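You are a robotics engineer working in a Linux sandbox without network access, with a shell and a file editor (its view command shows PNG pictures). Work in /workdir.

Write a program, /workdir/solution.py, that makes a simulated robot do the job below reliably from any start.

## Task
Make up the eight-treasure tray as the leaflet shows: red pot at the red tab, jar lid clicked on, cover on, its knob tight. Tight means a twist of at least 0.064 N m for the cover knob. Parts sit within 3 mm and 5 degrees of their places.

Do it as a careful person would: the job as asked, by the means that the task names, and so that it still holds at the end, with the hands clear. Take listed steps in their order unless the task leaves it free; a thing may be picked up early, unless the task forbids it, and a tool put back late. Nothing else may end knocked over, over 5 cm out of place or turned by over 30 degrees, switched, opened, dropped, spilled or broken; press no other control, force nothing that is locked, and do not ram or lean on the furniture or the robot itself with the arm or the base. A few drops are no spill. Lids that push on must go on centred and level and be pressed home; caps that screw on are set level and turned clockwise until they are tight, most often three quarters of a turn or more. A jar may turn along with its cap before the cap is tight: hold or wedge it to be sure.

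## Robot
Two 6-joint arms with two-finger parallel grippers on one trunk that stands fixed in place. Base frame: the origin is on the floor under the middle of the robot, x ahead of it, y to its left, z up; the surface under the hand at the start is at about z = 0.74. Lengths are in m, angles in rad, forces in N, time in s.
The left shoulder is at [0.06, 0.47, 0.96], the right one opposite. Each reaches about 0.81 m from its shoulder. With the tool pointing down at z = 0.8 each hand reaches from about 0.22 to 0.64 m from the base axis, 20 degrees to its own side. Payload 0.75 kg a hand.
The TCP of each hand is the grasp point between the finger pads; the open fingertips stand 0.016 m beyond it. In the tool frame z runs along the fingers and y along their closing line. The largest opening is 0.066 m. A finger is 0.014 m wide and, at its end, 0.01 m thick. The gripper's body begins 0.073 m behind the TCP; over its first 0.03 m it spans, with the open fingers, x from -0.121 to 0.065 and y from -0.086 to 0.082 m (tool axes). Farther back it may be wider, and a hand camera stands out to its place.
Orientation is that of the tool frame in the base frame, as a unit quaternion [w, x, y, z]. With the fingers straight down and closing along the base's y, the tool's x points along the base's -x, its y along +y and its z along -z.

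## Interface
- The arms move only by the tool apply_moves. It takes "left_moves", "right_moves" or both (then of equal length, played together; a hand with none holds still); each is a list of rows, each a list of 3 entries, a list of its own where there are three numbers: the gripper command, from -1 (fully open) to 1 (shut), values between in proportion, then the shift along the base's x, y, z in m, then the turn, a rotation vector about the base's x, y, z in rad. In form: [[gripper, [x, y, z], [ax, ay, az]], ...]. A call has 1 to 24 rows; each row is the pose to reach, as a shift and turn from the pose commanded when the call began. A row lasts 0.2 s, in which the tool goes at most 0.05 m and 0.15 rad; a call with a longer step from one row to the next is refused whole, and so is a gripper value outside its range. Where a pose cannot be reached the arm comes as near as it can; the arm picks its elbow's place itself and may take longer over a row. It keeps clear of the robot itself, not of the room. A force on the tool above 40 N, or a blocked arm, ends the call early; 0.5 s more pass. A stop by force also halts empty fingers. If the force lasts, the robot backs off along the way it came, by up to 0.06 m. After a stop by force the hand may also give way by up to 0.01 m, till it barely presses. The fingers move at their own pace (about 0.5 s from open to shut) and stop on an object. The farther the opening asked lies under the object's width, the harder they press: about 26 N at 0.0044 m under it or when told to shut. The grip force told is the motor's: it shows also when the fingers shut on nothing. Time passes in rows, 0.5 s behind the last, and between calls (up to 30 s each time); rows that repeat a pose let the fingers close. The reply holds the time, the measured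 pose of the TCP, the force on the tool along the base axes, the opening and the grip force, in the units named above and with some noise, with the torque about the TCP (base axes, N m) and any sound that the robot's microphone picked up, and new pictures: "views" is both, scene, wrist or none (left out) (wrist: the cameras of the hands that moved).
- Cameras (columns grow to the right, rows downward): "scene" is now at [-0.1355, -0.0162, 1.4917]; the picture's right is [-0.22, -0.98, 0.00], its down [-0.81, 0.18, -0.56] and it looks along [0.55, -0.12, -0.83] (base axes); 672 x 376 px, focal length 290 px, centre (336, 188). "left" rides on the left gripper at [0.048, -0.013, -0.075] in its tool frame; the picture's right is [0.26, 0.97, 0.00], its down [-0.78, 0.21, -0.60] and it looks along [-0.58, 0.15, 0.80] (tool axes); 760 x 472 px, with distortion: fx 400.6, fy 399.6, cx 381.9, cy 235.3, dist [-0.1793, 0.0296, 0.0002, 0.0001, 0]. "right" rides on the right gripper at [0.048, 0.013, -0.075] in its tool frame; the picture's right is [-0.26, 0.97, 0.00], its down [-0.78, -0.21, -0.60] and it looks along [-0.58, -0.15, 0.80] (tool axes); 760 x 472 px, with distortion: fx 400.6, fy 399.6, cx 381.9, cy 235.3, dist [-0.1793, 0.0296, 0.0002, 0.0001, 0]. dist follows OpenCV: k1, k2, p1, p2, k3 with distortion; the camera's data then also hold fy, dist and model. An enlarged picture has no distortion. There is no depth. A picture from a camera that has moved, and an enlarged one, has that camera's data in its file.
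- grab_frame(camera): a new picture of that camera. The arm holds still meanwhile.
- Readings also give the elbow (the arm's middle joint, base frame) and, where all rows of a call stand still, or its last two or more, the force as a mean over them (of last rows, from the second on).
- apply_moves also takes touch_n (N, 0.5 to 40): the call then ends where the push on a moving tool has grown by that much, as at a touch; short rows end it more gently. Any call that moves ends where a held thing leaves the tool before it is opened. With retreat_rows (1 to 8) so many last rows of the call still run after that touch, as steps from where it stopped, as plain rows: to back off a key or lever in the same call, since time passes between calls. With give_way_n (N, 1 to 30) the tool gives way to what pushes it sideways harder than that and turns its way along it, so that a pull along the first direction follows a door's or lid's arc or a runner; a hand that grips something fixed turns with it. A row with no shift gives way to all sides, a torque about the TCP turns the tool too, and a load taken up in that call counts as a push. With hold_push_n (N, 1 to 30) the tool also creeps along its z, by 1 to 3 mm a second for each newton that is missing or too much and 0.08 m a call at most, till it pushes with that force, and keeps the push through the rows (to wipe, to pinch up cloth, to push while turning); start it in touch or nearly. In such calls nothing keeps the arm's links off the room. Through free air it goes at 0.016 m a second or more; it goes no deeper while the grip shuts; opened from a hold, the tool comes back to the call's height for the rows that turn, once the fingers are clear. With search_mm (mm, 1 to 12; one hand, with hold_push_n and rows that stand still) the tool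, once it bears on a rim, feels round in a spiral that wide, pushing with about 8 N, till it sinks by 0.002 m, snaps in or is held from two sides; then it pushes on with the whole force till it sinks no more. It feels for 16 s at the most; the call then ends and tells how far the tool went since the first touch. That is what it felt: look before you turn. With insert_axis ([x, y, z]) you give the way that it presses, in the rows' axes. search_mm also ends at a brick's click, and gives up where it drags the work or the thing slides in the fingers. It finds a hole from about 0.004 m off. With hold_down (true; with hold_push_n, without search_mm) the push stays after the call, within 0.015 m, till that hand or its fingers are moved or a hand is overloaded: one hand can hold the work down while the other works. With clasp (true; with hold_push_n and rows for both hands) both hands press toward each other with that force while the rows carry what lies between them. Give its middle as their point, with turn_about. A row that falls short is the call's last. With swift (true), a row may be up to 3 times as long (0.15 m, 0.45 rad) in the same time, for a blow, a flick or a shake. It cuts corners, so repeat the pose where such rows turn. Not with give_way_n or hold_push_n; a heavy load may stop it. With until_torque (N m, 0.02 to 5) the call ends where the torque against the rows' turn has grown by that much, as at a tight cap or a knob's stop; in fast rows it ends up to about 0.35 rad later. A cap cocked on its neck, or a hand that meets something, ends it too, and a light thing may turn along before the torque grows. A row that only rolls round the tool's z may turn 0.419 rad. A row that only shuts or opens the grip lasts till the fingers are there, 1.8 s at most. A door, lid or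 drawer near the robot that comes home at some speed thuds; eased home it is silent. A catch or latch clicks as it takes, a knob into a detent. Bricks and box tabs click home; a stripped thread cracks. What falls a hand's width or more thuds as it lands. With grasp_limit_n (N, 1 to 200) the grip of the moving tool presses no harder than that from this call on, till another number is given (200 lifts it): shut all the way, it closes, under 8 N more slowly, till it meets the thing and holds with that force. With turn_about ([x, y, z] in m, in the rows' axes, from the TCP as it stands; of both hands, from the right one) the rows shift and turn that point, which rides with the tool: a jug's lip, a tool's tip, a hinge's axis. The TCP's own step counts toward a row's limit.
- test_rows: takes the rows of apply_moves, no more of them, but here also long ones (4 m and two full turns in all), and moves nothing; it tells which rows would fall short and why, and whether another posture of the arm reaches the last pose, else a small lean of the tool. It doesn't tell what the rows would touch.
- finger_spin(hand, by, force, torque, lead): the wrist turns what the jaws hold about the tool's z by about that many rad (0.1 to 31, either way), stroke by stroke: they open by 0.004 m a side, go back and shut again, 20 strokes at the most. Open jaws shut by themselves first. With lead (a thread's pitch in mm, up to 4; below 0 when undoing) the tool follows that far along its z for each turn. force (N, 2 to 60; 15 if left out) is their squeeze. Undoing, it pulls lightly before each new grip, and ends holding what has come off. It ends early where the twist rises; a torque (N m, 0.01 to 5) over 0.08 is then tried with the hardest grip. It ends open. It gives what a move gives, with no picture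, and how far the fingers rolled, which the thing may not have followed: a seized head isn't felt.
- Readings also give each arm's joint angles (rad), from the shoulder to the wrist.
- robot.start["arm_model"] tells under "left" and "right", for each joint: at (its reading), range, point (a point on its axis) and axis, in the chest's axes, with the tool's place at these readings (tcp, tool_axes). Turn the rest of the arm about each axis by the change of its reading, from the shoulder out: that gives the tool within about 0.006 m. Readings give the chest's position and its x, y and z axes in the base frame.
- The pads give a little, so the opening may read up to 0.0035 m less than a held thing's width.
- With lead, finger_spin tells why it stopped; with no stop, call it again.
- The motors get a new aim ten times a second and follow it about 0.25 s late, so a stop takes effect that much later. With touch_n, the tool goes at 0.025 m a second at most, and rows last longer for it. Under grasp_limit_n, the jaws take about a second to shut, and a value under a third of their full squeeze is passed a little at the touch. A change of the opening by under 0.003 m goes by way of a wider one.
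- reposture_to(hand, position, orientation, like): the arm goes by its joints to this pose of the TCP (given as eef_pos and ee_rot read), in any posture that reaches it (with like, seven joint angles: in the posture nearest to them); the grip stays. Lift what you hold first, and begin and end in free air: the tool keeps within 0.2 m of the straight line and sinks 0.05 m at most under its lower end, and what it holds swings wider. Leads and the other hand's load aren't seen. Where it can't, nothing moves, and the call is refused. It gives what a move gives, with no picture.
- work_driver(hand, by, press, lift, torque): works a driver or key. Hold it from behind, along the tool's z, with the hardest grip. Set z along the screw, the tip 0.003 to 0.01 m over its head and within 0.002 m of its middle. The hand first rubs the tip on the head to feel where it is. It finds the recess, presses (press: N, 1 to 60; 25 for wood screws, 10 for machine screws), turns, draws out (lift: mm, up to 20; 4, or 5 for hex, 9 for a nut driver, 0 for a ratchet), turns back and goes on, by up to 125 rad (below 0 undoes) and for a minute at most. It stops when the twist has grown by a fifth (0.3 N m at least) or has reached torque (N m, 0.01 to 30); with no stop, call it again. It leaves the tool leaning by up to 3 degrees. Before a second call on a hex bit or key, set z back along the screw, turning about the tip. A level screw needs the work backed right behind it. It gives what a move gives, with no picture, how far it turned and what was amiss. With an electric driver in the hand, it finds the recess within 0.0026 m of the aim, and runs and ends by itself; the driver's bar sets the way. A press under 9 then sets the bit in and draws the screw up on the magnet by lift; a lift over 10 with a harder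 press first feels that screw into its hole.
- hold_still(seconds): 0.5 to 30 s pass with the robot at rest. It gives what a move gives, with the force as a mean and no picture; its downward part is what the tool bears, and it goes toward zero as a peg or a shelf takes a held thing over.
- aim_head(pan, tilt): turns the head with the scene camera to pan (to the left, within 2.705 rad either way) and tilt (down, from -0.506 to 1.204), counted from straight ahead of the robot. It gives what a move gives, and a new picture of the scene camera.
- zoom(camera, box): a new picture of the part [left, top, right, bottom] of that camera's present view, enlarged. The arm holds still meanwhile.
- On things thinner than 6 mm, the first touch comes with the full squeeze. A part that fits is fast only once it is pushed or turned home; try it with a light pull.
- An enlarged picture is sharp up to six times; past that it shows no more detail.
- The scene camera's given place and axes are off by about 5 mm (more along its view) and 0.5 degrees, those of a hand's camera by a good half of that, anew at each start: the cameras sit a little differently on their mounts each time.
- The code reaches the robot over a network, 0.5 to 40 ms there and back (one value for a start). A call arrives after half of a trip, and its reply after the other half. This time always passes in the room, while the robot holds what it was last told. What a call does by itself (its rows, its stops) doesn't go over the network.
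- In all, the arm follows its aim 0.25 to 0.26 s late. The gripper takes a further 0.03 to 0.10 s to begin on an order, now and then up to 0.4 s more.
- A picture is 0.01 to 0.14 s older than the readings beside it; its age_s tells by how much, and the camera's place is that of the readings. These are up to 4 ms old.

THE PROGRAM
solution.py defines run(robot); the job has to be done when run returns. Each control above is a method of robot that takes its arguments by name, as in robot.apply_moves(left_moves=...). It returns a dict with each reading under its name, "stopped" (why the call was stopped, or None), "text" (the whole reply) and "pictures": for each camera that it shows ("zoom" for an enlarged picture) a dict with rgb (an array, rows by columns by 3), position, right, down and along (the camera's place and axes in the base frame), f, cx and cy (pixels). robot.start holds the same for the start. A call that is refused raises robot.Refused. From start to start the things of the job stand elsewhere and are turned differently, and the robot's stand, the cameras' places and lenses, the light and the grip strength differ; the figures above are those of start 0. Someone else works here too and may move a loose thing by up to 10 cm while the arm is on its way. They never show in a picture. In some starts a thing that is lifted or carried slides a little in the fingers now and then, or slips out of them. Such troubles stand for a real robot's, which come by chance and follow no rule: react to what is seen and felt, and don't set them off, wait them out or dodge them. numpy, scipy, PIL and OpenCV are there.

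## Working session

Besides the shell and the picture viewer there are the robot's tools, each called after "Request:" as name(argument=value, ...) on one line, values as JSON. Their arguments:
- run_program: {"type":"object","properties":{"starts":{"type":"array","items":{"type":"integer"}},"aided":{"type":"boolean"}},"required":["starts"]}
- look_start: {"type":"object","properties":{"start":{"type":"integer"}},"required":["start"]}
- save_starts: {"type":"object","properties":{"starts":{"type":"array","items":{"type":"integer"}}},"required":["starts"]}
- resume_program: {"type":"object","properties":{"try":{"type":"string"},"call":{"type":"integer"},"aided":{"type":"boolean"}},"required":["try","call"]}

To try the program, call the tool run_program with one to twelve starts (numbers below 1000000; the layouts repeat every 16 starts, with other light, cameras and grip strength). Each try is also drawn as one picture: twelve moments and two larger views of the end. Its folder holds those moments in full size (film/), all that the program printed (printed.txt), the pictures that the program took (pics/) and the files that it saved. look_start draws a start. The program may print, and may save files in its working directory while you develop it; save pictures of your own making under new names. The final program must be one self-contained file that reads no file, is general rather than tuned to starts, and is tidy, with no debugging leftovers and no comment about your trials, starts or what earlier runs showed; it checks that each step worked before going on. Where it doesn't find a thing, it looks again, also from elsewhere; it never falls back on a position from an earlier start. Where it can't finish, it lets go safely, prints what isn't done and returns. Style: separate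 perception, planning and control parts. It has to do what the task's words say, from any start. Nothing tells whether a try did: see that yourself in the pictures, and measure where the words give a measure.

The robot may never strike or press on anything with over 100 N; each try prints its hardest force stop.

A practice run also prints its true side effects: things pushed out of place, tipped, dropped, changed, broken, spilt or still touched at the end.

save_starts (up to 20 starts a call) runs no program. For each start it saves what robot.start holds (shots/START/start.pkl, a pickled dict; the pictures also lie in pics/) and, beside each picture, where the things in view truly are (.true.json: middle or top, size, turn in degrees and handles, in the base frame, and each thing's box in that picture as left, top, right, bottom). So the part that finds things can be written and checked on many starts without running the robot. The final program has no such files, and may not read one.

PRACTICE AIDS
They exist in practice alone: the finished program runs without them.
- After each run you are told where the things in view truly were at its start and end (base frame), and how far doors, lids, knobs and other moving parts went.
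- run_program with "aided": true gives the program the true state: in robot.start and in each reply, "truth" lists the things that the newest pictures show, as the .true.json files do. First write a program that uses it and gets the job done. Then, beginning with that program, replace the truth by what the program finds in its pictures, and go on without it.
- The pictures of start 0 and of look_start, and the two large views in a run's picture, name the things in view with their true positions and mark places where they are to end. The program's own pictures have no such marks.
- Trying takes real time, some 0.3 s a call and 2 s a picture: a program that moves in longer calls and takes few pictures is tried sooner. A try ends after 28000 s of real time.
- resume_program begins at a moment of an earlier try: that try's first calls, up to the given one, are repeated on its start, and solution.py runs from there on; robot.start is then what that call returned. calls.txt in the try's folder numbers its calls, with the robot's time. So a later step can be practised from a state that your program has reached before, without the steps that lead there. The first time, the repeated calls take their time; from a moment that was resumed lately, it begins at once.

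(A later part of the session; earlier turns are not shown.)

```bash
cd /workdir && for d in runs/020_*; do echo "== $d"; tail -c 300 $d/printed.txt | grep -v -E "^(Could|Plann|Not done)" ; grep -E "PRINT|stopped|glance \['" $d/dev.txt | cut -c1-200; done
```

```text
== runs/020_start101
  glance ['pink pot'] 1.3s
PRINT 331 Planning anew: the pink pot has been moved.
== runs/020_start102
== runs/020_start103
  glance ['tray'] 0.9s
PRINT 43 Planning anew: the tray has been moved.
== runs/020_start104
PRINT 123 Could not put the teal pot in its place: the teal pot does not sit in its place.
  glance ['orange pot'] 1.0s
PRINT 161 Planning anew: the orange pot has been moved.
== runs/020_start106
PRINT 185 Could not put the purple pot in its place: the purple pot does not sit in its place.
PRINT 196 Planning anew: the purple pot has settled into its place.
== runs/020_start108
  glance ['purple pot'] 1.1s
PRINT 196 Planning anew: the purple pot has been moved.
== runs/020_start109
== runs/020_start110
== runs/020_start111
ght arm was stopped: stopped in row 2 (right hand): the held thing left the tool; the commanded pose is now the measured one.
  glance ['teal pot'] 1.0s
PRINT 45 Planning anew: the teal pot has been moved.
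  call 168 apply_moves stopped in row 2 (right hand): the held thing left the tool; the commanded pose is now the measured one ['stopped in row 2 (right hand): the held thing left the tool; the comman
PRINT 168 Could not put the orange pot in its place: the right arm was stopped: stopped in row 2 (right hand): the held thing left the tool; the commanded pose is now the measured one.
  call 357 apply_moves stopped in row 3 (right hand): the held thing left the tool; the commanded pose is now the measured one ['stopped in row 3 (right hand): the held thing left the tool; the comman
PRINT 357 Could not put the green pot in its place: the right arm was stopped: stopped in row 3 (right hand): the held thing left the tool; the commanded pose is now the measured one.
== runs/020_start97
pot has been moved.
PRINT 282 Could not put the yellow pot in its place: the yellow pot does not go down into its place.
  call 291 apply_moves stopped in row 9 (right hand): the force on the tool passed its limit at 40 N (the readings are from after the stop); the commanded pose is now the measured one ['stops so far: 
PRINT 291 Could not clear the hands: the right arm was stopped: stopped in row 9 (right hand): the force on the tool passed its limit at 40 N (the readings are from after the stop); the commanded pose
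  call 299 apply_moves stopped in row 8 (right hand): the force on the tool passed its limit at 45 N (the readings are from after the stop); the commanded pose is now the measured one ['stops so far: 
PRINT 299 Could not clear the hands: the right arm was stopped: stopped in row 8 (right hand): the force on the tool passed its limit at 45 N (the readings are from after the stop); the commanded pose
  call 306 apply_moves stopped in row 8 (right hand): the force on the tool passed its limit at 44 N (the readings are from after the stop); the commanded pose is now the measured one ['stops so far: 
PRINT 306 Could not clear the hands: the right arm was stopped: stopped in row 8 (right hand): the force on the tool passed its limit at 44 N (the readings are from after the stop); the commanded pose
  glance ['yellow pot'] 1.7s
PRINT 311 Planning anew: the yellow pot has been moved.
  glance ['yellow pot'] 1.9s
PRINT 315 Planning anew: the yellow pot has been moved.
  glance ['yellow pot'] 1.8s
PRINT 318 Planning anew: the yellow pot has been moved.
  glance ['yellow pot'] 1.7s
PRINT 323 Planning anew: the yellow pot has been moved.
  glance ['yellow pot'] 2.3s
PRINT 326 Planning anew: the yellow pot has been moved.
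  glance ['yellow pot'] 1.8s
PRINT 331 Planning anew: the yellow pot has been moved.
  glance ['yellow pot'] 3.0s
PRINT 334 Planning anew: the yellow pot has been moved.
  glance ['yellow pot'] 1.8s
PRINT 338 Planning anew: the yellow pot has been moved.
  glance ['yellow pot'] 1.5s
PRINT 343 Planning anew: the yellow pot has been moved.
  glance ['yellow pot'] 1.6s
PRINT 356 Could not clear the hands: the yellow pot has been moved.
PRINT 364 Not done: put the yellow pot in its place; put the blue pot in its place; put the pink pot in its place; put the green pot in its place; put the cover in its place; put the cover knob in its
== runs/020_start98
  glance ['seed jar'] 0.5s
PRINT 17 Planning anew: the seed jar has been moved.
== runs/020_start99
PRINT 86 Could not click the jar lid on: the jar lid does not sit in its place.
```

```bash
cd /workdir && grep -n "yellow pot has been moved" runs/020_start97/dev.txt | head -2; awk '/PRINT 2[0-9][0-9] Planning/{f=1} f' runs/020_start97/dev.txt | head -0; n=$(grep -n "PRINT" runs/020_start97/dev.txt | head -1 | cut -d: -f1); sed -n "$((n-5)),$((n+52))p" runs/020_start97/dev.txt | cut -c1-190
```

```text
225:PRINT 311 Planning anew: the yellow pot has been moved.
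233:PRINT 315 Planning anew: the yellow pot has been moved.
    settle 2.5 -> [-0.7  0.2 -0.1 -0.5 -1.5  2.6] in 1
  look059 t=424 right corr [0.1 0.1 0.3] [ 0.   0.1 -0.1] sd [0.8 0.7 0.4] tra:28/29 yel:93/118 gre:144/207 cov:188/250  0.8s
    settle 5.8 -> [ -4.8  -1.7 -10.3 -10.5  22.2   5.6] in 4
  look060 t=438 right corr [0.6 0.1 0. ] [ 0.1 -0.2  0. ] sd [0.8 0.8 0.5] tra:27/32 yel:100/117 gre:65/123 cov:201/272  1.5s
    settle 3.5 -> [ 1.9  0.   1.2 -2.1  3.8 -3.4] in 4
PRINT 282 Could not put the yellow pot in its place: the yellow pot does not go down into its place.
[282] get_clear 
  look061 t=458 right corr [-1.2  0.5 -0.8] [ 0.2  0.3 -0.1] sd [0.8 0.9 0.5] tra:99/103 pur:82/84 yel:84/118 cov:117/151  0.7s
  call 291 apply_moves stopped in row 9 (right hand): the force on the tool passed its limit at 40 N (the readings are from after the stop); the commanded pose is now the measured one ['stop
PRINT 291 Could not clear the hands: the right arm was stopped: stopped in row 9 (right hand): the force on the tool passed its limit at 40 N (the readings are from after the stop); the comm
[291] get_clear 
  call 292 apply_moves None ['stops so far: 1, the hardest at 40 N']
  call 293 reposture_to None ['stops so far: 1, the hardest at 40 N']
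  call 294 apply_moves None ['stops so far: 1, the hardest at 40 N']
  call 295 apply_moves None ['stops so far: 1, the hardest at 40 N']
  call 296 apply_moves None ['stops so far: 1, the hardest at 40 N']
  look062 t=469 right corr [ 0.1 -0.1  0. ] [ 0.  -0.1 -0. ] sd [0.8 0.8 0.4] tra:109/115 pur:94/98 cov:70/99 AMISS ['yellow pot'] 1.2s
  call 298 apply_moves None ['stops so far: 1, the hardest at 40 N']
  call 299 apply_moves stopped in row 8 (right hand): the force on the tool passed its limit at 45 N (the readings are from after the stop); the commanded pose is now the measured one ['stop
PRINT 299 Could not clear the hands: the right arm was stopped: stopped in row 8 (right hand): the force on the tool passed its limit at 45 N (the readings are from after the stop); the comm
[299] get_clear 
  call 300 apply_moves None ['stops so far: 2, the hardest at 45 N']
  call 301 reposture_to None ['stops so far: 2, the hardest at 45 N']
  call 302 apply_moves None ['stops so far: 2, the hardest at 45 N']
  call 303 apply_moves None ['stops so far: 2, the hardest at 45 N']
  look063 t=478 right corr [-0.2  0.2 -0.2] [0. 0. 0.] sd [0.8 0.7 0.4] tra:107/112 pur:93/98 cov:74/113 AMISS ['yellow pot'] 1.2s
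  call 305 apply_moves None ['stops so far: 2, the hardest at 45 N']
  call 306 apply_moves stopped in row 8 (right hand): the force on the tool passed its limit at 44 N (the readings are from after the stop); the commanded pose is now the measured one ['stop
PRINT 306 Could not clear the hands: the right arm was stopped: stopped in row 8 (right hand): the force on the tool passed its limit at 44 N (the readings are from after the stop); the comm
[306] take 
[306] reach yellow pot right lean 40 
  call 307 apply_moves None ['stops so far: 3, the hardest at 45 N']
  call 308 apply_moves None ['stops so far: 3, the hardest at 45 N']
  call 309 apply_moves None ['stops so far: 3, the hardest at 45 N']
  look064 t=491 right corr [-0. -0.  0.] [-0.  0. -0.] sd [1.9 2.2 3.3]  AMISS ['yellow pot'] 0.6s
  glance ['yellow pot'] 1.7s
      yellow pot est [ 616.6 -182.2    0. ] [  0.    0.  173.6] true ([0.612, -0.17, 0.765], 84.0, 0, [0.74, 0.791])
PRINT 311 Planning anew: the yellow pot has been moved.
[311] take 
[311] reach yellow pot right lean 35 
  call 312 apply_moves None ['stops so far: 3, the hardest at 45 N']
  call 313 apply_moves None ['stops so far: 3, the hardest at 45 N']
  look065 t=497 right corr [ 0.4 -0.5  1.4] [-0.2 -0.2 -0. ] sd [1.2 1.1 1.6] kno:58/60 AMISS ['yellow pot'] 0.7s
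  glance ['yellow pot'] 1.9s
      yellow pot est [ 617.7 -182.9    0. ] [  0.    0.  173.6] true ([0.612, -0.17, 0.765], 84.0, 0, [0.74, 0.791])
PRINT 315 Planning anew: the yellow pot has been moved.
[315] take 
[315] reach yellow pot right lean 40 
  call 316 apply_moves None ['stops so far: 3, the hardest at 45 N']
  look066 t=500 right corr [-0.5  0.4 -0.9] [0.1 0.1 0. ] sd [1.1 1.  1.5] kno:64/65 AMISS ['yellow pot'] 0.7s
  glance ['yellow pot'] 1.8s
      yellow pot est [ 617.9 -183.1    0. ] [  0.    0.  173.7] true ([0.612, -0.17, 0.765], 84.0, 0, [0.74, 0.791])
PRINT 318 Planning anew: the yellow pot has been moved.
[318] take 
[318] reach yellow pot right lean 35 
  call 319 apply_moves None ['stops so far: 3, the hardest at 45 N']
  call 320 apply_moves None ['stops so far: 3, the hardest at 45 N']
  call 321 apply_moves None ['stops so far: 3, the hardest at 45 N']
```

```bash
cd /workdir && wc -l src/*.py dev/*.py && ls runs
```

```text
   119 src/00_head.py
    67 src/05_chain.py
   104 src/10_shapes.py
    93 src/15_models.py
   336 src/20_vision.py
   124 src/22_things.py
   129 src/24_search.py
    50 src/26_calibration.py
   163 src/28_eyes.py
   287 src/30_planner.py
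   142 src/40_arm.py
   247 src/50_skills.py
   129 src/60_job.py
    53 dev/base.py
    31 dev/base2.py
    17 dev/e2.py
    34 dev/e3.py
    38 dev/e4.py
     9 dev/ed.py
    11 dev/g1.py
    35 dev/g10.py
    30 dev/g11.py
    32 dev/g12.py
    19 dev/g13.py
    14 dev/g2.py
    39 dev/g3.py
    27 dev/g4.py
    17 dev/g5.py
    13 dev/g6.py
    28 dev/g7.py
    16 dev/g8.py
    10 dev/g9.py
   143 dev/geo.py
    79 dev/geo2.py
    13 dev/h1.py
     7 dev/h2.py
    66 dev/h3.py
   131 dev/hooks.py
    13 dev/k1.py
    30 dev/kin.py
     4 dev/lk.py
    17 dev/m1.py
    15 dev/mont.py
    34 dev/p1.py
     8 dev/p2.py
    10 dev/q1.py
     3 dev/res.py
    40 dev/rp.py
    31 dev/s1.py
    13 dev/s2.py
     8 dev/t1.py
    33 dev/x1.py
    37 dev/x2.py
    47 dev/x3.py
    60 dev/x4.py
     9 dev/x5.py
    28 dev/x6.py
    31 dev/x7.py
    11 dev/x8.py
    28 dev/x9.py
     3 dev/xr.py
  3415 total
002_start0
003_start0
004_start0
005_start0
006_start1
007_start1
008_start0
008_start1
008_start2
008_start3
008_start4
008_start5
008_start6
008_start7
009_start10
009_start11
009_start12
009_start13
009_start14
009_start15
009_start8
009_start9
010_start0
011_start0
012_start0
013_start0
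013_start11
013_start4
013_start9
014_start0
014_start11
014_start4
014_start9
015_start11
016_start11
017_start11
018_start11
019_start4
020_start101
020_start102
020_start103
020_start104
020_start106
020_start108
020_start109
020_start110
020_start111
020_start97
020_start98
020_start99
```

```bash
cd /workdir && cat src/00_head.py src/05_chain.py src/10_shapes.py src/15_models.py
```

```text
"""Makes up the eight-treasure tray: jar, lid, eight pots, cover and knob, in the leaflet's order.

Parts of this file: geometry, models of the things, perception, planning, control and the job itself.
Poses are 4 x 4 matrices in the base frame; lengths are in m and angles in rad.
"""
import collections
import functools
import itertools

import cv2
import numpy as np
from scipy.linalg import block_diag
from scipy.spatial import ConvexHull
from scipy.spatial.transform import Rotation

DEG = np.pi / 180
UP = np.array([0.0, 0.0, 1.0])
DOWN = np.diag([-1.0, 1.0, -1.0])
TABLE_Z = 0.74


class Trouble(Exception):
    """A step cannot be done."""


class Changed(Trouble):
    """Something has been found in a new place, so the plan no longer holds."""


# ======================================================================================================
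# Geometry
# ======================================================================================================

def rot_x(angle):
    c, s = np.cos(angle), np.sin(angle)
    return np.array([[1, 0, 0], [0, c, -s], [0, s, c]])


def rot_y(angle):
    c, s = np.cos(angle), np.sin(angle)
    return np.array([[c, 0, s], [0, 1, 0], [-s, 0, c]])


def rot_z(angle):
    c, s = np.cos(angle), np.sin(angle)
    return np.array([[c, -s, 0], [s, c, 0], [0, 0, 1]])


def rot_of(vector):
    return cv2.Rodrigues(np.asarray(vector, float))[0]


def vector_of(rotation):
    return Rotation.from_matrix(rotation).as_rotvec()


def pose_of(place=(0, 0, 0), rotation=None):
    pose = np.eye(4)
    pose[:3, 3] = place
    if rotation is not None:
        pose[:3, :3] = rotation
    return pose


def inverse(pose):
    return pose_of(-pose[:3, :3].T @ pose[:3, 3], pose[:3, :3].T)


def carry(pose, points):
    """Points of a pose's own frame, in the frame that the pose is given in."""
    return np.asarray(points) @ pose[:3, :3].T + pose[:3, 3]


def shifted(pose, shift):
    return pose_of(shift) @ pose


def raised(pose, height):
    return shifted(pose, height * UP)


def turned(pose, angle):
    """A pose turned about the upright through its own origin."""
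    return pose_of(pose[:3, 3], rot_z(angle) @ pose[:3, :3])


def standing(place, yaw):
    return pose_of([place[0], place[1], TABLE_Z], rot_z(yaw))


def twisted(pose, twist, pivot):
    """A pose after a shift (twist[:3]) and a turn about a pivot (twist[3:]), both along the base axes."""
    turn = rot_of(twist[3:])
    return pose_of(pivot + twist[:3] + turn @ (pose[:3, 3] - pivot), turn @ pose[:3, :3])


def twist_between(start, end):
    return np.r_[end[:3, 3] - start[:3, 3], vector_of(end[:3, :3] @ start[:3, :3].T)]


def yaw_of(pose):
    return np.arctan2(pose[1, 0] - pose[0, 1], pose[0, 0] + pose[1, 1])


def tilt_of(pose):
    return np.arccos(np.clip(pose[2, 2], -1, 1))


def wrapped(angle, period=2 * np.pi):
    return (angle + period / 2) % period - period / 2


def unit(vectors):
    return vectors / np.maximum(np.linalg.norm(vectors, axis=-1, keepdims=True), 1e-12)


def length(vector):
    return float(np.linalg.norm(vector))


# ======================================================================================================
# Kinematics
# ======================================================================================================

class Chain:
    """One arm's links. Joints: waist, shoulder, elbow, forearm roll, wrist pitch and wrist roll."""

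    UPPER_ARM, ELBOW_SET, FOREARM, HAND = np.hypot(0.3, 0.06), np.arctan2(0.06, 0.3), 0.3, 0.1997
    LONGEST_SPAN = 0.6
    TOOL_AXES = np.array([[0.0, 0, 1], [0, 1, 0], [-1, 0, 0]])
    LOW = np.array([-3.05, -1.81, 0.035, -3.05, 0.0, -3.05])
    HIGH = np.array([3.05, 1.22, 3.10, 3.05, 2.19, 3.05])
    MARGINS = np.array([0.1, 0.03, 0.5, 0.2, 0.35, 0.15])

    def __init__(self, side, start):
        self.shoulder = np.add(start["chest position"], start["arm_model"][side]["point"][1])
        self.senses = np.array([1, 1, 1, 1, 1, 1] if side == "right" else [-1, 1, 1, -1, 1, -1])

    def from_reading(self, angles):
        return self.senses * np.delete(angles, 2)

    def as_reading(self, joints):
        return np.insert(self.senses * joints, 2, 0.0)

    def links(self, joints):
        """A point on each joint's axis, the axes, and the tool's pose."""
        waist = rot_z(joints[0])
        upper = waist @ rot_y(joints[1] + self.ELBOW_SET)
        forearm = waist @ rot_y(joints[1] + joints[2] - np.pi / 2) @ rot_x(joints[3])
        hand = forearm @ rot_y(joints[4]) @ rot_x(joints[5])
        elbow = self.shoulder + self.UPPER_ARM * upper[:, 2]
        wrist = elbow + self.FOREARM * forearm[:, 0]
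        return (np.array([self.shoulder, self.shoulder, elbow, wrist, wrist, wrist]),
                np.array([UP, waist[:, 1], waist[:, 1], forearm[:, 0], forearm[:, 1], hand[:, 0]]),
                pose_of(wrist + self.HAND * hand[:, 0], hand @ self.TOOL_AXES))

    def pose(self, joints):
        return self.links(joints)[2]

    def jacobian(self, joints):
        points, axes, pose = self.links(joints)
        return np.vstack([np.cross(axes, pose[:3, 3] - points).T, axes.T])

    def solve(self, poses):
        """The joints for one tool pose or an array of them; beyond the arm's reach the elbow comes out overstretched."""
        wrist = poses[..., :3, 3] - self.HAND * poses[..., :3, 2] - self.shoulder
        beyond = np.maximum(np.linalg.norm(wrist, axis=-1) - self.LONGEST_SPAN, 0)
        span = np.clip(np.linalg.norm(wrist, axis=-1), 0.05, self.LONGEST_SPAN)
        waist = np.arctan2(wrist[..., 1], wrist[..., 0])
        rise = np.arcsin(unit(wrist)[..., 2])
        corner = [np.arccos(np.clip((a * a + span * span - b * b) / (2 * a * span), -1, 1))
                  for a, b in ((self.UPPER_ARM, self.FOREARM), (self.FOREARM, self.UPPER_ARM))]
        shoulder, pitch = np.pi / 2 - rise - corner[0] - self.ELBOW_SET, corner[1] - rise
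        cw, sw, cp, sp = np.cos(waist), np.sin(waist), np.cos(pitch), np.sin(pitch)
        forearm = np.stack([cw * cp, sw * cp, -sp, -sw, cw, 0 * cw, cw * sp, sw * sp, cp], axis=-1)
        hand = forearm.reshape(*waist.shape, 3, 3) @ poses[..., :3, :3] @ self.TOOL_AXES.T
        elbow = pitch - shoulder + np.pi / 2 - 15 * beyond
        return np.stack([waist, shoulder, elbow, np.arctan2(hand[..., 1, 0], -hand[..., 2, 0]),
                         np.arccos(np.clip(hand[..., 0, 0], -1, 1)), np.arctan2(hand[..., 0, 1], hand[..., 0, 2])], axis=-1)

    def within_reach(self, joints):
        return np.clip(joints, self.LOW + [0, 0, 0.43, 0, 0.2, 0], self.HIGH)

    def leeway(self, joints):
        """How far the joints are from their ends, a stretched elbow and a straight wrist; below 0 they are too near."""
        return (np.minimum(joints - self.LOW, self.HIGH - joints) - self.MARGINS).min(axis=-1)

# ======================================================================================================
# Models: convex solids, with the edges by which they show in a picture
# ======================================================================================================

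def along_edge(start, end, spacing):
    count = max(1, int(length(end - start) / spacing))
    return start + np.outer((np.arange(count) + 0.5) / count, end - start)


class Solid:
    """A convex body. With a paint, its outline is looked for; without one it only hides what is behind it."""

    def __init__(self, corners, paint=None, shows=None, spacing=0.0025):
        hull = ConvexHull(corners)
        self.corners, self.paint = hull.points[hull.vertices], paint
        self.planes = hull.equations[np.unique(hull.equations.round(6) + 0.0, axis=0, return_index=True)[1]]
        self.centre = (self.corners.min(axis=0) + self.corners.max(axis=0)) / 2
        self.radius = np.linalg.norm(self.corners - self.centre, axis=1).max()
        rows = []
        for face, neighbours in enumerate(hull.neighbors if paint else []):
            for other in neighbours[neighbours > face]:
                normals = hull.equations[[face, other], :3]
                start, end = hull.points[np.intersect1d(hull.simplices[face], hull.simplices[other])]
                if normals[0] @ normals[1] < 0.99999 and (shows is None or shows(start, end)):
                    rows += [[point, unit(end - start), *normals] for point in along_edge(start, end, spacing)]
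        self.edges = np.array(rows).reshape(-1, 4, 3)

    def outline(self, eye):
        """Point, direction and inward direction of the edges that bound the solid as seen from an eye."""
        facing = np.einsum("nkj,nj->nk", self.edges[:, 2:], eye - self.edges[:, 0])
        edges = self.edges[facing[:, 0] * facing[:, 1] < 0]
        return np.stack([edges[:, 0], edges[:, 1], -unit(edges[:, 2] + edges[:, 3])], axis=1)

    def cuts(self, starts, ends, margin=0.0):
        """Which of the straight lines from starts to ends pass through the solid, grown by a margin."""
        ends = np.broadcast_to(ends, starts.shape)
        run = ends - starts
        share = np.clip(np.einsum("nj,nj->n", self.centre - starts, run) / np.einsum("nj,nj->n", run, run), 0, 1)
        near = np.linalg.norm(starts + share[:, None] * run - self.centre, axis=1) < self.radius + abs(margin)
        if near.any():
            height = starts[near] @ self.planes[:, :3].T + self.planes[:, 3] - margin
            slope = run[near] @ self.planes[:, :3].T
            slope[np.abs(slope) < 1e-12] = 1e-12
            crossing = -height / slope
            enter = np.where(slope < 0, crossing, 0).max(axis=1)
            leave = np.where(slope > 0, crossing, 1).min(axis=1)
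            near[near] = np.maximum(enter, 0) < np.minimum(leave, 1)
        return near


class Border:
    """The border of a level face that is lighter than what lies next to it.

    The corners run counterclockwise round the face as seen from above. With `fold`, the face ends at a wall that
    goes down, and the border counts only where that wall is in sight.
    """

    def __init__(self, corners, paint, fold=False, closed=True, spacing=0.0025):
        corners = np.asarray(corners, float)
        pairs = zip(corners, np.roll(corners, -1, axis=0) if closed else corners[1:])
        self.edges = np.array([[point, unit(end - start), np.cross(UP, unit(end - start))]
                               for start, end in pairs for point in along_edge(start, end, spacing)])
        self.paint, self.fold = paint, fold

    def outline(self, eye):
        sight = unit(eye - self.edges[:, 0])
        shown = sight[:, 2] > 0.12
        if self.fold:
            shown &= np.einsum("nj,nj->n", sight, self.edges[:, 2]) < -0.15
        return self.edges[shown]


class Shape:
    """`glass` holds the solids that are in the way of the hand and do not count for the eye."""

    def __init__(self, solids, borders=(), glass=()):
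        self.solids, self.borders, self.glass = list(solids), list(borders), list(glass)
        self.hull = Solid(np.vstack([solid.corners for solid in self.solids]))


def ring(radius, z, count=40):
    angles = np.arange(count) * 2 * np.pi / count
    return np.stack([radius * np.cos(angles), radius * np.sin(angles), np.full(count, z)], axis=1)


def octagon(apothem, z):
    return ring(apothem / np.cos(np.pi / 8), z, 8) @ rot_z(np.pi / 8).T


def turned_body(profile, count=40):
    return np.vstack([ring(radius, z, count) for radius, z in profile])


def box(xs, ys, zs):
    return np.array(list(itertools.product(xs, ys, zs)), float)


def octagon_walls(section, paint, shown_above=-1.0):
    """The eight sides of an octagonal ring with a convex section of (apothem, z) corners."""
    side = np.array([[a, sign * a * np.tan(np.pi / 8), z] for a, z in section for sign in (-1, 1)])
    return [Solid(side @ rot_z(k * np.pi / 4).T, paint, lambda a, b: length(a - b) > 0.02 and a[2] > shown_above, 0.004)
            for k in range(8)]


# Each thing's origin lies on the table under its middle. A pot's x points to its narrow end, the tray's to its tab.

POT_ORDER = ("red", "teal", "orange", "purple", "yellow", "blue", "pink", "green")  # counterclockwise from the tab
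TRAY_FLOOR, TRAY_LEDGE, TRAY_RIDGE, TRAY_LIP = 0.006, 0.020, 0.0198, 0.029
TRAY_TAB = box((0.121, 0.131), (-0.012, 0.012), (0.008,))
POT_RADIUS = 0.0703
JAR_TOP, LID_HEIGHT, LID_SEAT = 0.046, 0.0116, 0.040
COVER_SEAT, COVER_DISC, COVER_STUD = 0.0215, 0.044, 0.053
KNOB_PERCH = 0.007  # over the disc, before the thread has taken it
THREAD_LENGTH, THREAD_PITCH = 0.006, 0.001


def pot_shape(paint):
    def wedge(half_length, half_width):
        narrow = half_width - 2 * half_length * np.tan(np.pi / 8)
        return np.array([[half_length, -narrow, 0.032], [half_length, narrow, 0.032],
                         [-half_length, half_width, 0.032], [-half_length, -half_width, 0.032]])

    top, window = wedge(0.037, 0.04185), wedge(0.031, 0.03287)
    fin = np.vstack([box((-0.0195, 0.0045), (-0.006, 0.006), (0.032, 0.0487)),
                     box((-0.0187, 0.0037), (-0.0052, 0.0052), (0.0495,))])
    sills = [Border(window[a] + np.outer(span, window[b] - window[a]), paint, closed=False)
             for a, b, span in ((2, 1, (0.05, 0.85)), (0, 3, (0.15, 0.95)), (3, 2, (0.05, 0.38)), (3, 2, (0.62, 0.95)))]
    return Shape([Solid(np.vstack([top, top * [1, 1, 0]]), paint), Solid(fin, paint)], [Border(top, paint, fold=True), *sills])


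def tray_shape():
    def ridge(middle):
        return [(middle - 0.0015, TRAY_FLOOR), (middle - 0.0015, TRAY_RIDGE - 0.003), (middle, TRAY_RIDGE),
                (middle + 0.0015, TRAY_RIDGE - 0.003), (middle + 0.0015, TRAY_FLOOR)]

    lip = [(0.1126, TRAY_LEDGE), (0.1126, 0.0266), (0.1114, 0.0286), (0.1088, 0.0286), (0.1085, 0.0283), (0.1085, TRAY_LEDGE)]
    divider = np.array([[x, y, z] for x in (0.0357, 0.1164) for y, z in ridge(0)])
    return Shape([Solid(np.vstack([octagon(0.1175, 0), octagon(0.1175, 0.004)]), "black", lambda a, b: a[2] + b[2] < 0.001, 0.004),
                  *octagon_walls([(a, z) for a in (0.1085, 0.1175) for z in (0.004, TRAY_LEDGE)], "black", TRAY_LEDGE - 0.001),
                  *octagon_walls(lip, "gold", TRAY_LEDGE + 0.001), *octagon_walls(ridge(0.0305), "gold", TRAY_FLOOR + 0.001),
                  *[Solid(divider @ rot_z((k + 0.5) * np.pi / 4).T, "gold",
                          lambda a, b: length(a - b) > 0.03 and a[2] > TRAY_FLOOR + 0.002, 0.004) for k in range(8)]],
                 glass=[Solid(box((0.1175, 0.136), (-0.019, 0.019), (0, 0.012)))])


def cover_shape():
    metal = [Solid(turned_body([(0.0154, COVER_DISC - 0.002), (0.0154, COVER_DISC)], 32), "gold"),
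             Solid(turned_body([(0.002, COVER_DISC), (0.002, COVER_STUD)], 16), "gold", None, 0.001)]
    return Shape([*octagon_walls([(a, z) for a in (0.1125, 0.1164) for z in (0.0421, 0.0427)], "trim"),
                  *octagon_walls([(a, z) for a in (0.1161, 0.1166) for z in (0, 0.0038)], "trim"), *metal],
                 glass=[Solid(np.vstack([octagon(0.1166, 0), octagon(0.1166, 0.0427)]))])


def jar_shape():
    return Shape([Solid(turned_body([(0.026, 0), (0.028, 0.002), (0.028, 0.0375), (0.027, 0.0385)]), "white"),
                  Solid(turned_body([(0.0238, 0.0385), (0.0238, JAR_TOP)]), "white")],
                 [Border(ring(0.0238, JAR_TOP), "white"), Border(ring(0.0215, JAR_TOP)[::-1], "white")])


def lid_shape():
    return Shape([Solid(turned_body([(0.0283, 0), (0.0283, 0.0096), (0.0277, 0.011), (0.0263, LID_HEIGHT)]), "gold")])


def knob_shape():
    return Shape([Solid(turned_body([(0.0142, 0.0103), (0.0147, 0.0108), (0.0147, 0.025), (0.0142, 0.0255)], 24), "red", None, 0.0015),
                  Solid(turned_body([(0.0106, 0), (0.0106, 0.0103)], 24), "gold", None, 0.0015)])


# The gripper, in the tool frame. A finger's sections are its spans along x and y, at a z.

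WIDEST_GAP = 0.066
PAD = np.array([0.0033, 0.0, 0.0127])
FINGER_SECTIONS = (((-0.0017, 0.0083), (0.0, 0.0017), 0.0167), ((-0.0152, 0.016), (0.0037, 0.0185), -0.022),
                   ((-0.019, 0.0215), (0.004, 0.026), -0.04), ((-0.021, 0.028), (0.005, 0.029), -0.051),
                   ((-0.02, 0.025), (0.007, 0.03), -0.068))
HAND_BLOCKS = (((-0.024, 0.024), (-0.086, 0.086), (-0.098, -0.073)), ((0.03, 0.065), (-0.027, 0.027), (-0.095, -0.073)),
               ((-0.121, -0.03), (-0.025, 0.025), (-0.125, -0.085)), ((-0.03, 0.03), (-0.035, 0.035), (-0.22, -0.11)))


@functools.lru_cache(None)
def finger_shape(gap):
    """Both fingers at an opening; only their ends are looked for in pictures."""
    sections = [box(xs, ys, (z,)) + [0, gap / 2, 0] for xs, ys, z in FINGER_SECTIONS]
    return Shape(Solid(np.vstack(sections[k:k + 2]) * [1, side, 1], None if k else "black", lambda a, b: max(a[2], b[2]) > 0, 0.001)
                 for k in range(len(sections) - 1) for side in (1, -1))


@functools.lru_cache(None)
def hand_points(gap):
    """Points spread over the fingers, at an opening, and over the body of the hand."""
    sections = [box(xs, ys, (z,)) + [0, gap / 2, 0] for xs, ys, z in FINGER_SECTIONS]
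    finger = np.vstack([np.linspace(a, b, 1 + int(abs(a - b)[0, 2] / 0.012), endpoint=False).reshape(-1, 3)
                        for a, b in zip(sections, sections[1:])])
    blocks = [box(*(np.linspace(low, high, 2 + int((high - low) / step)) for (low, high), step in zip(block, (0.025, 0.025, 0.06))))
              for block in HAND_BLOCKS]
    return np.vstack([finger, finger * [1, -1, 1], *blocks])
```

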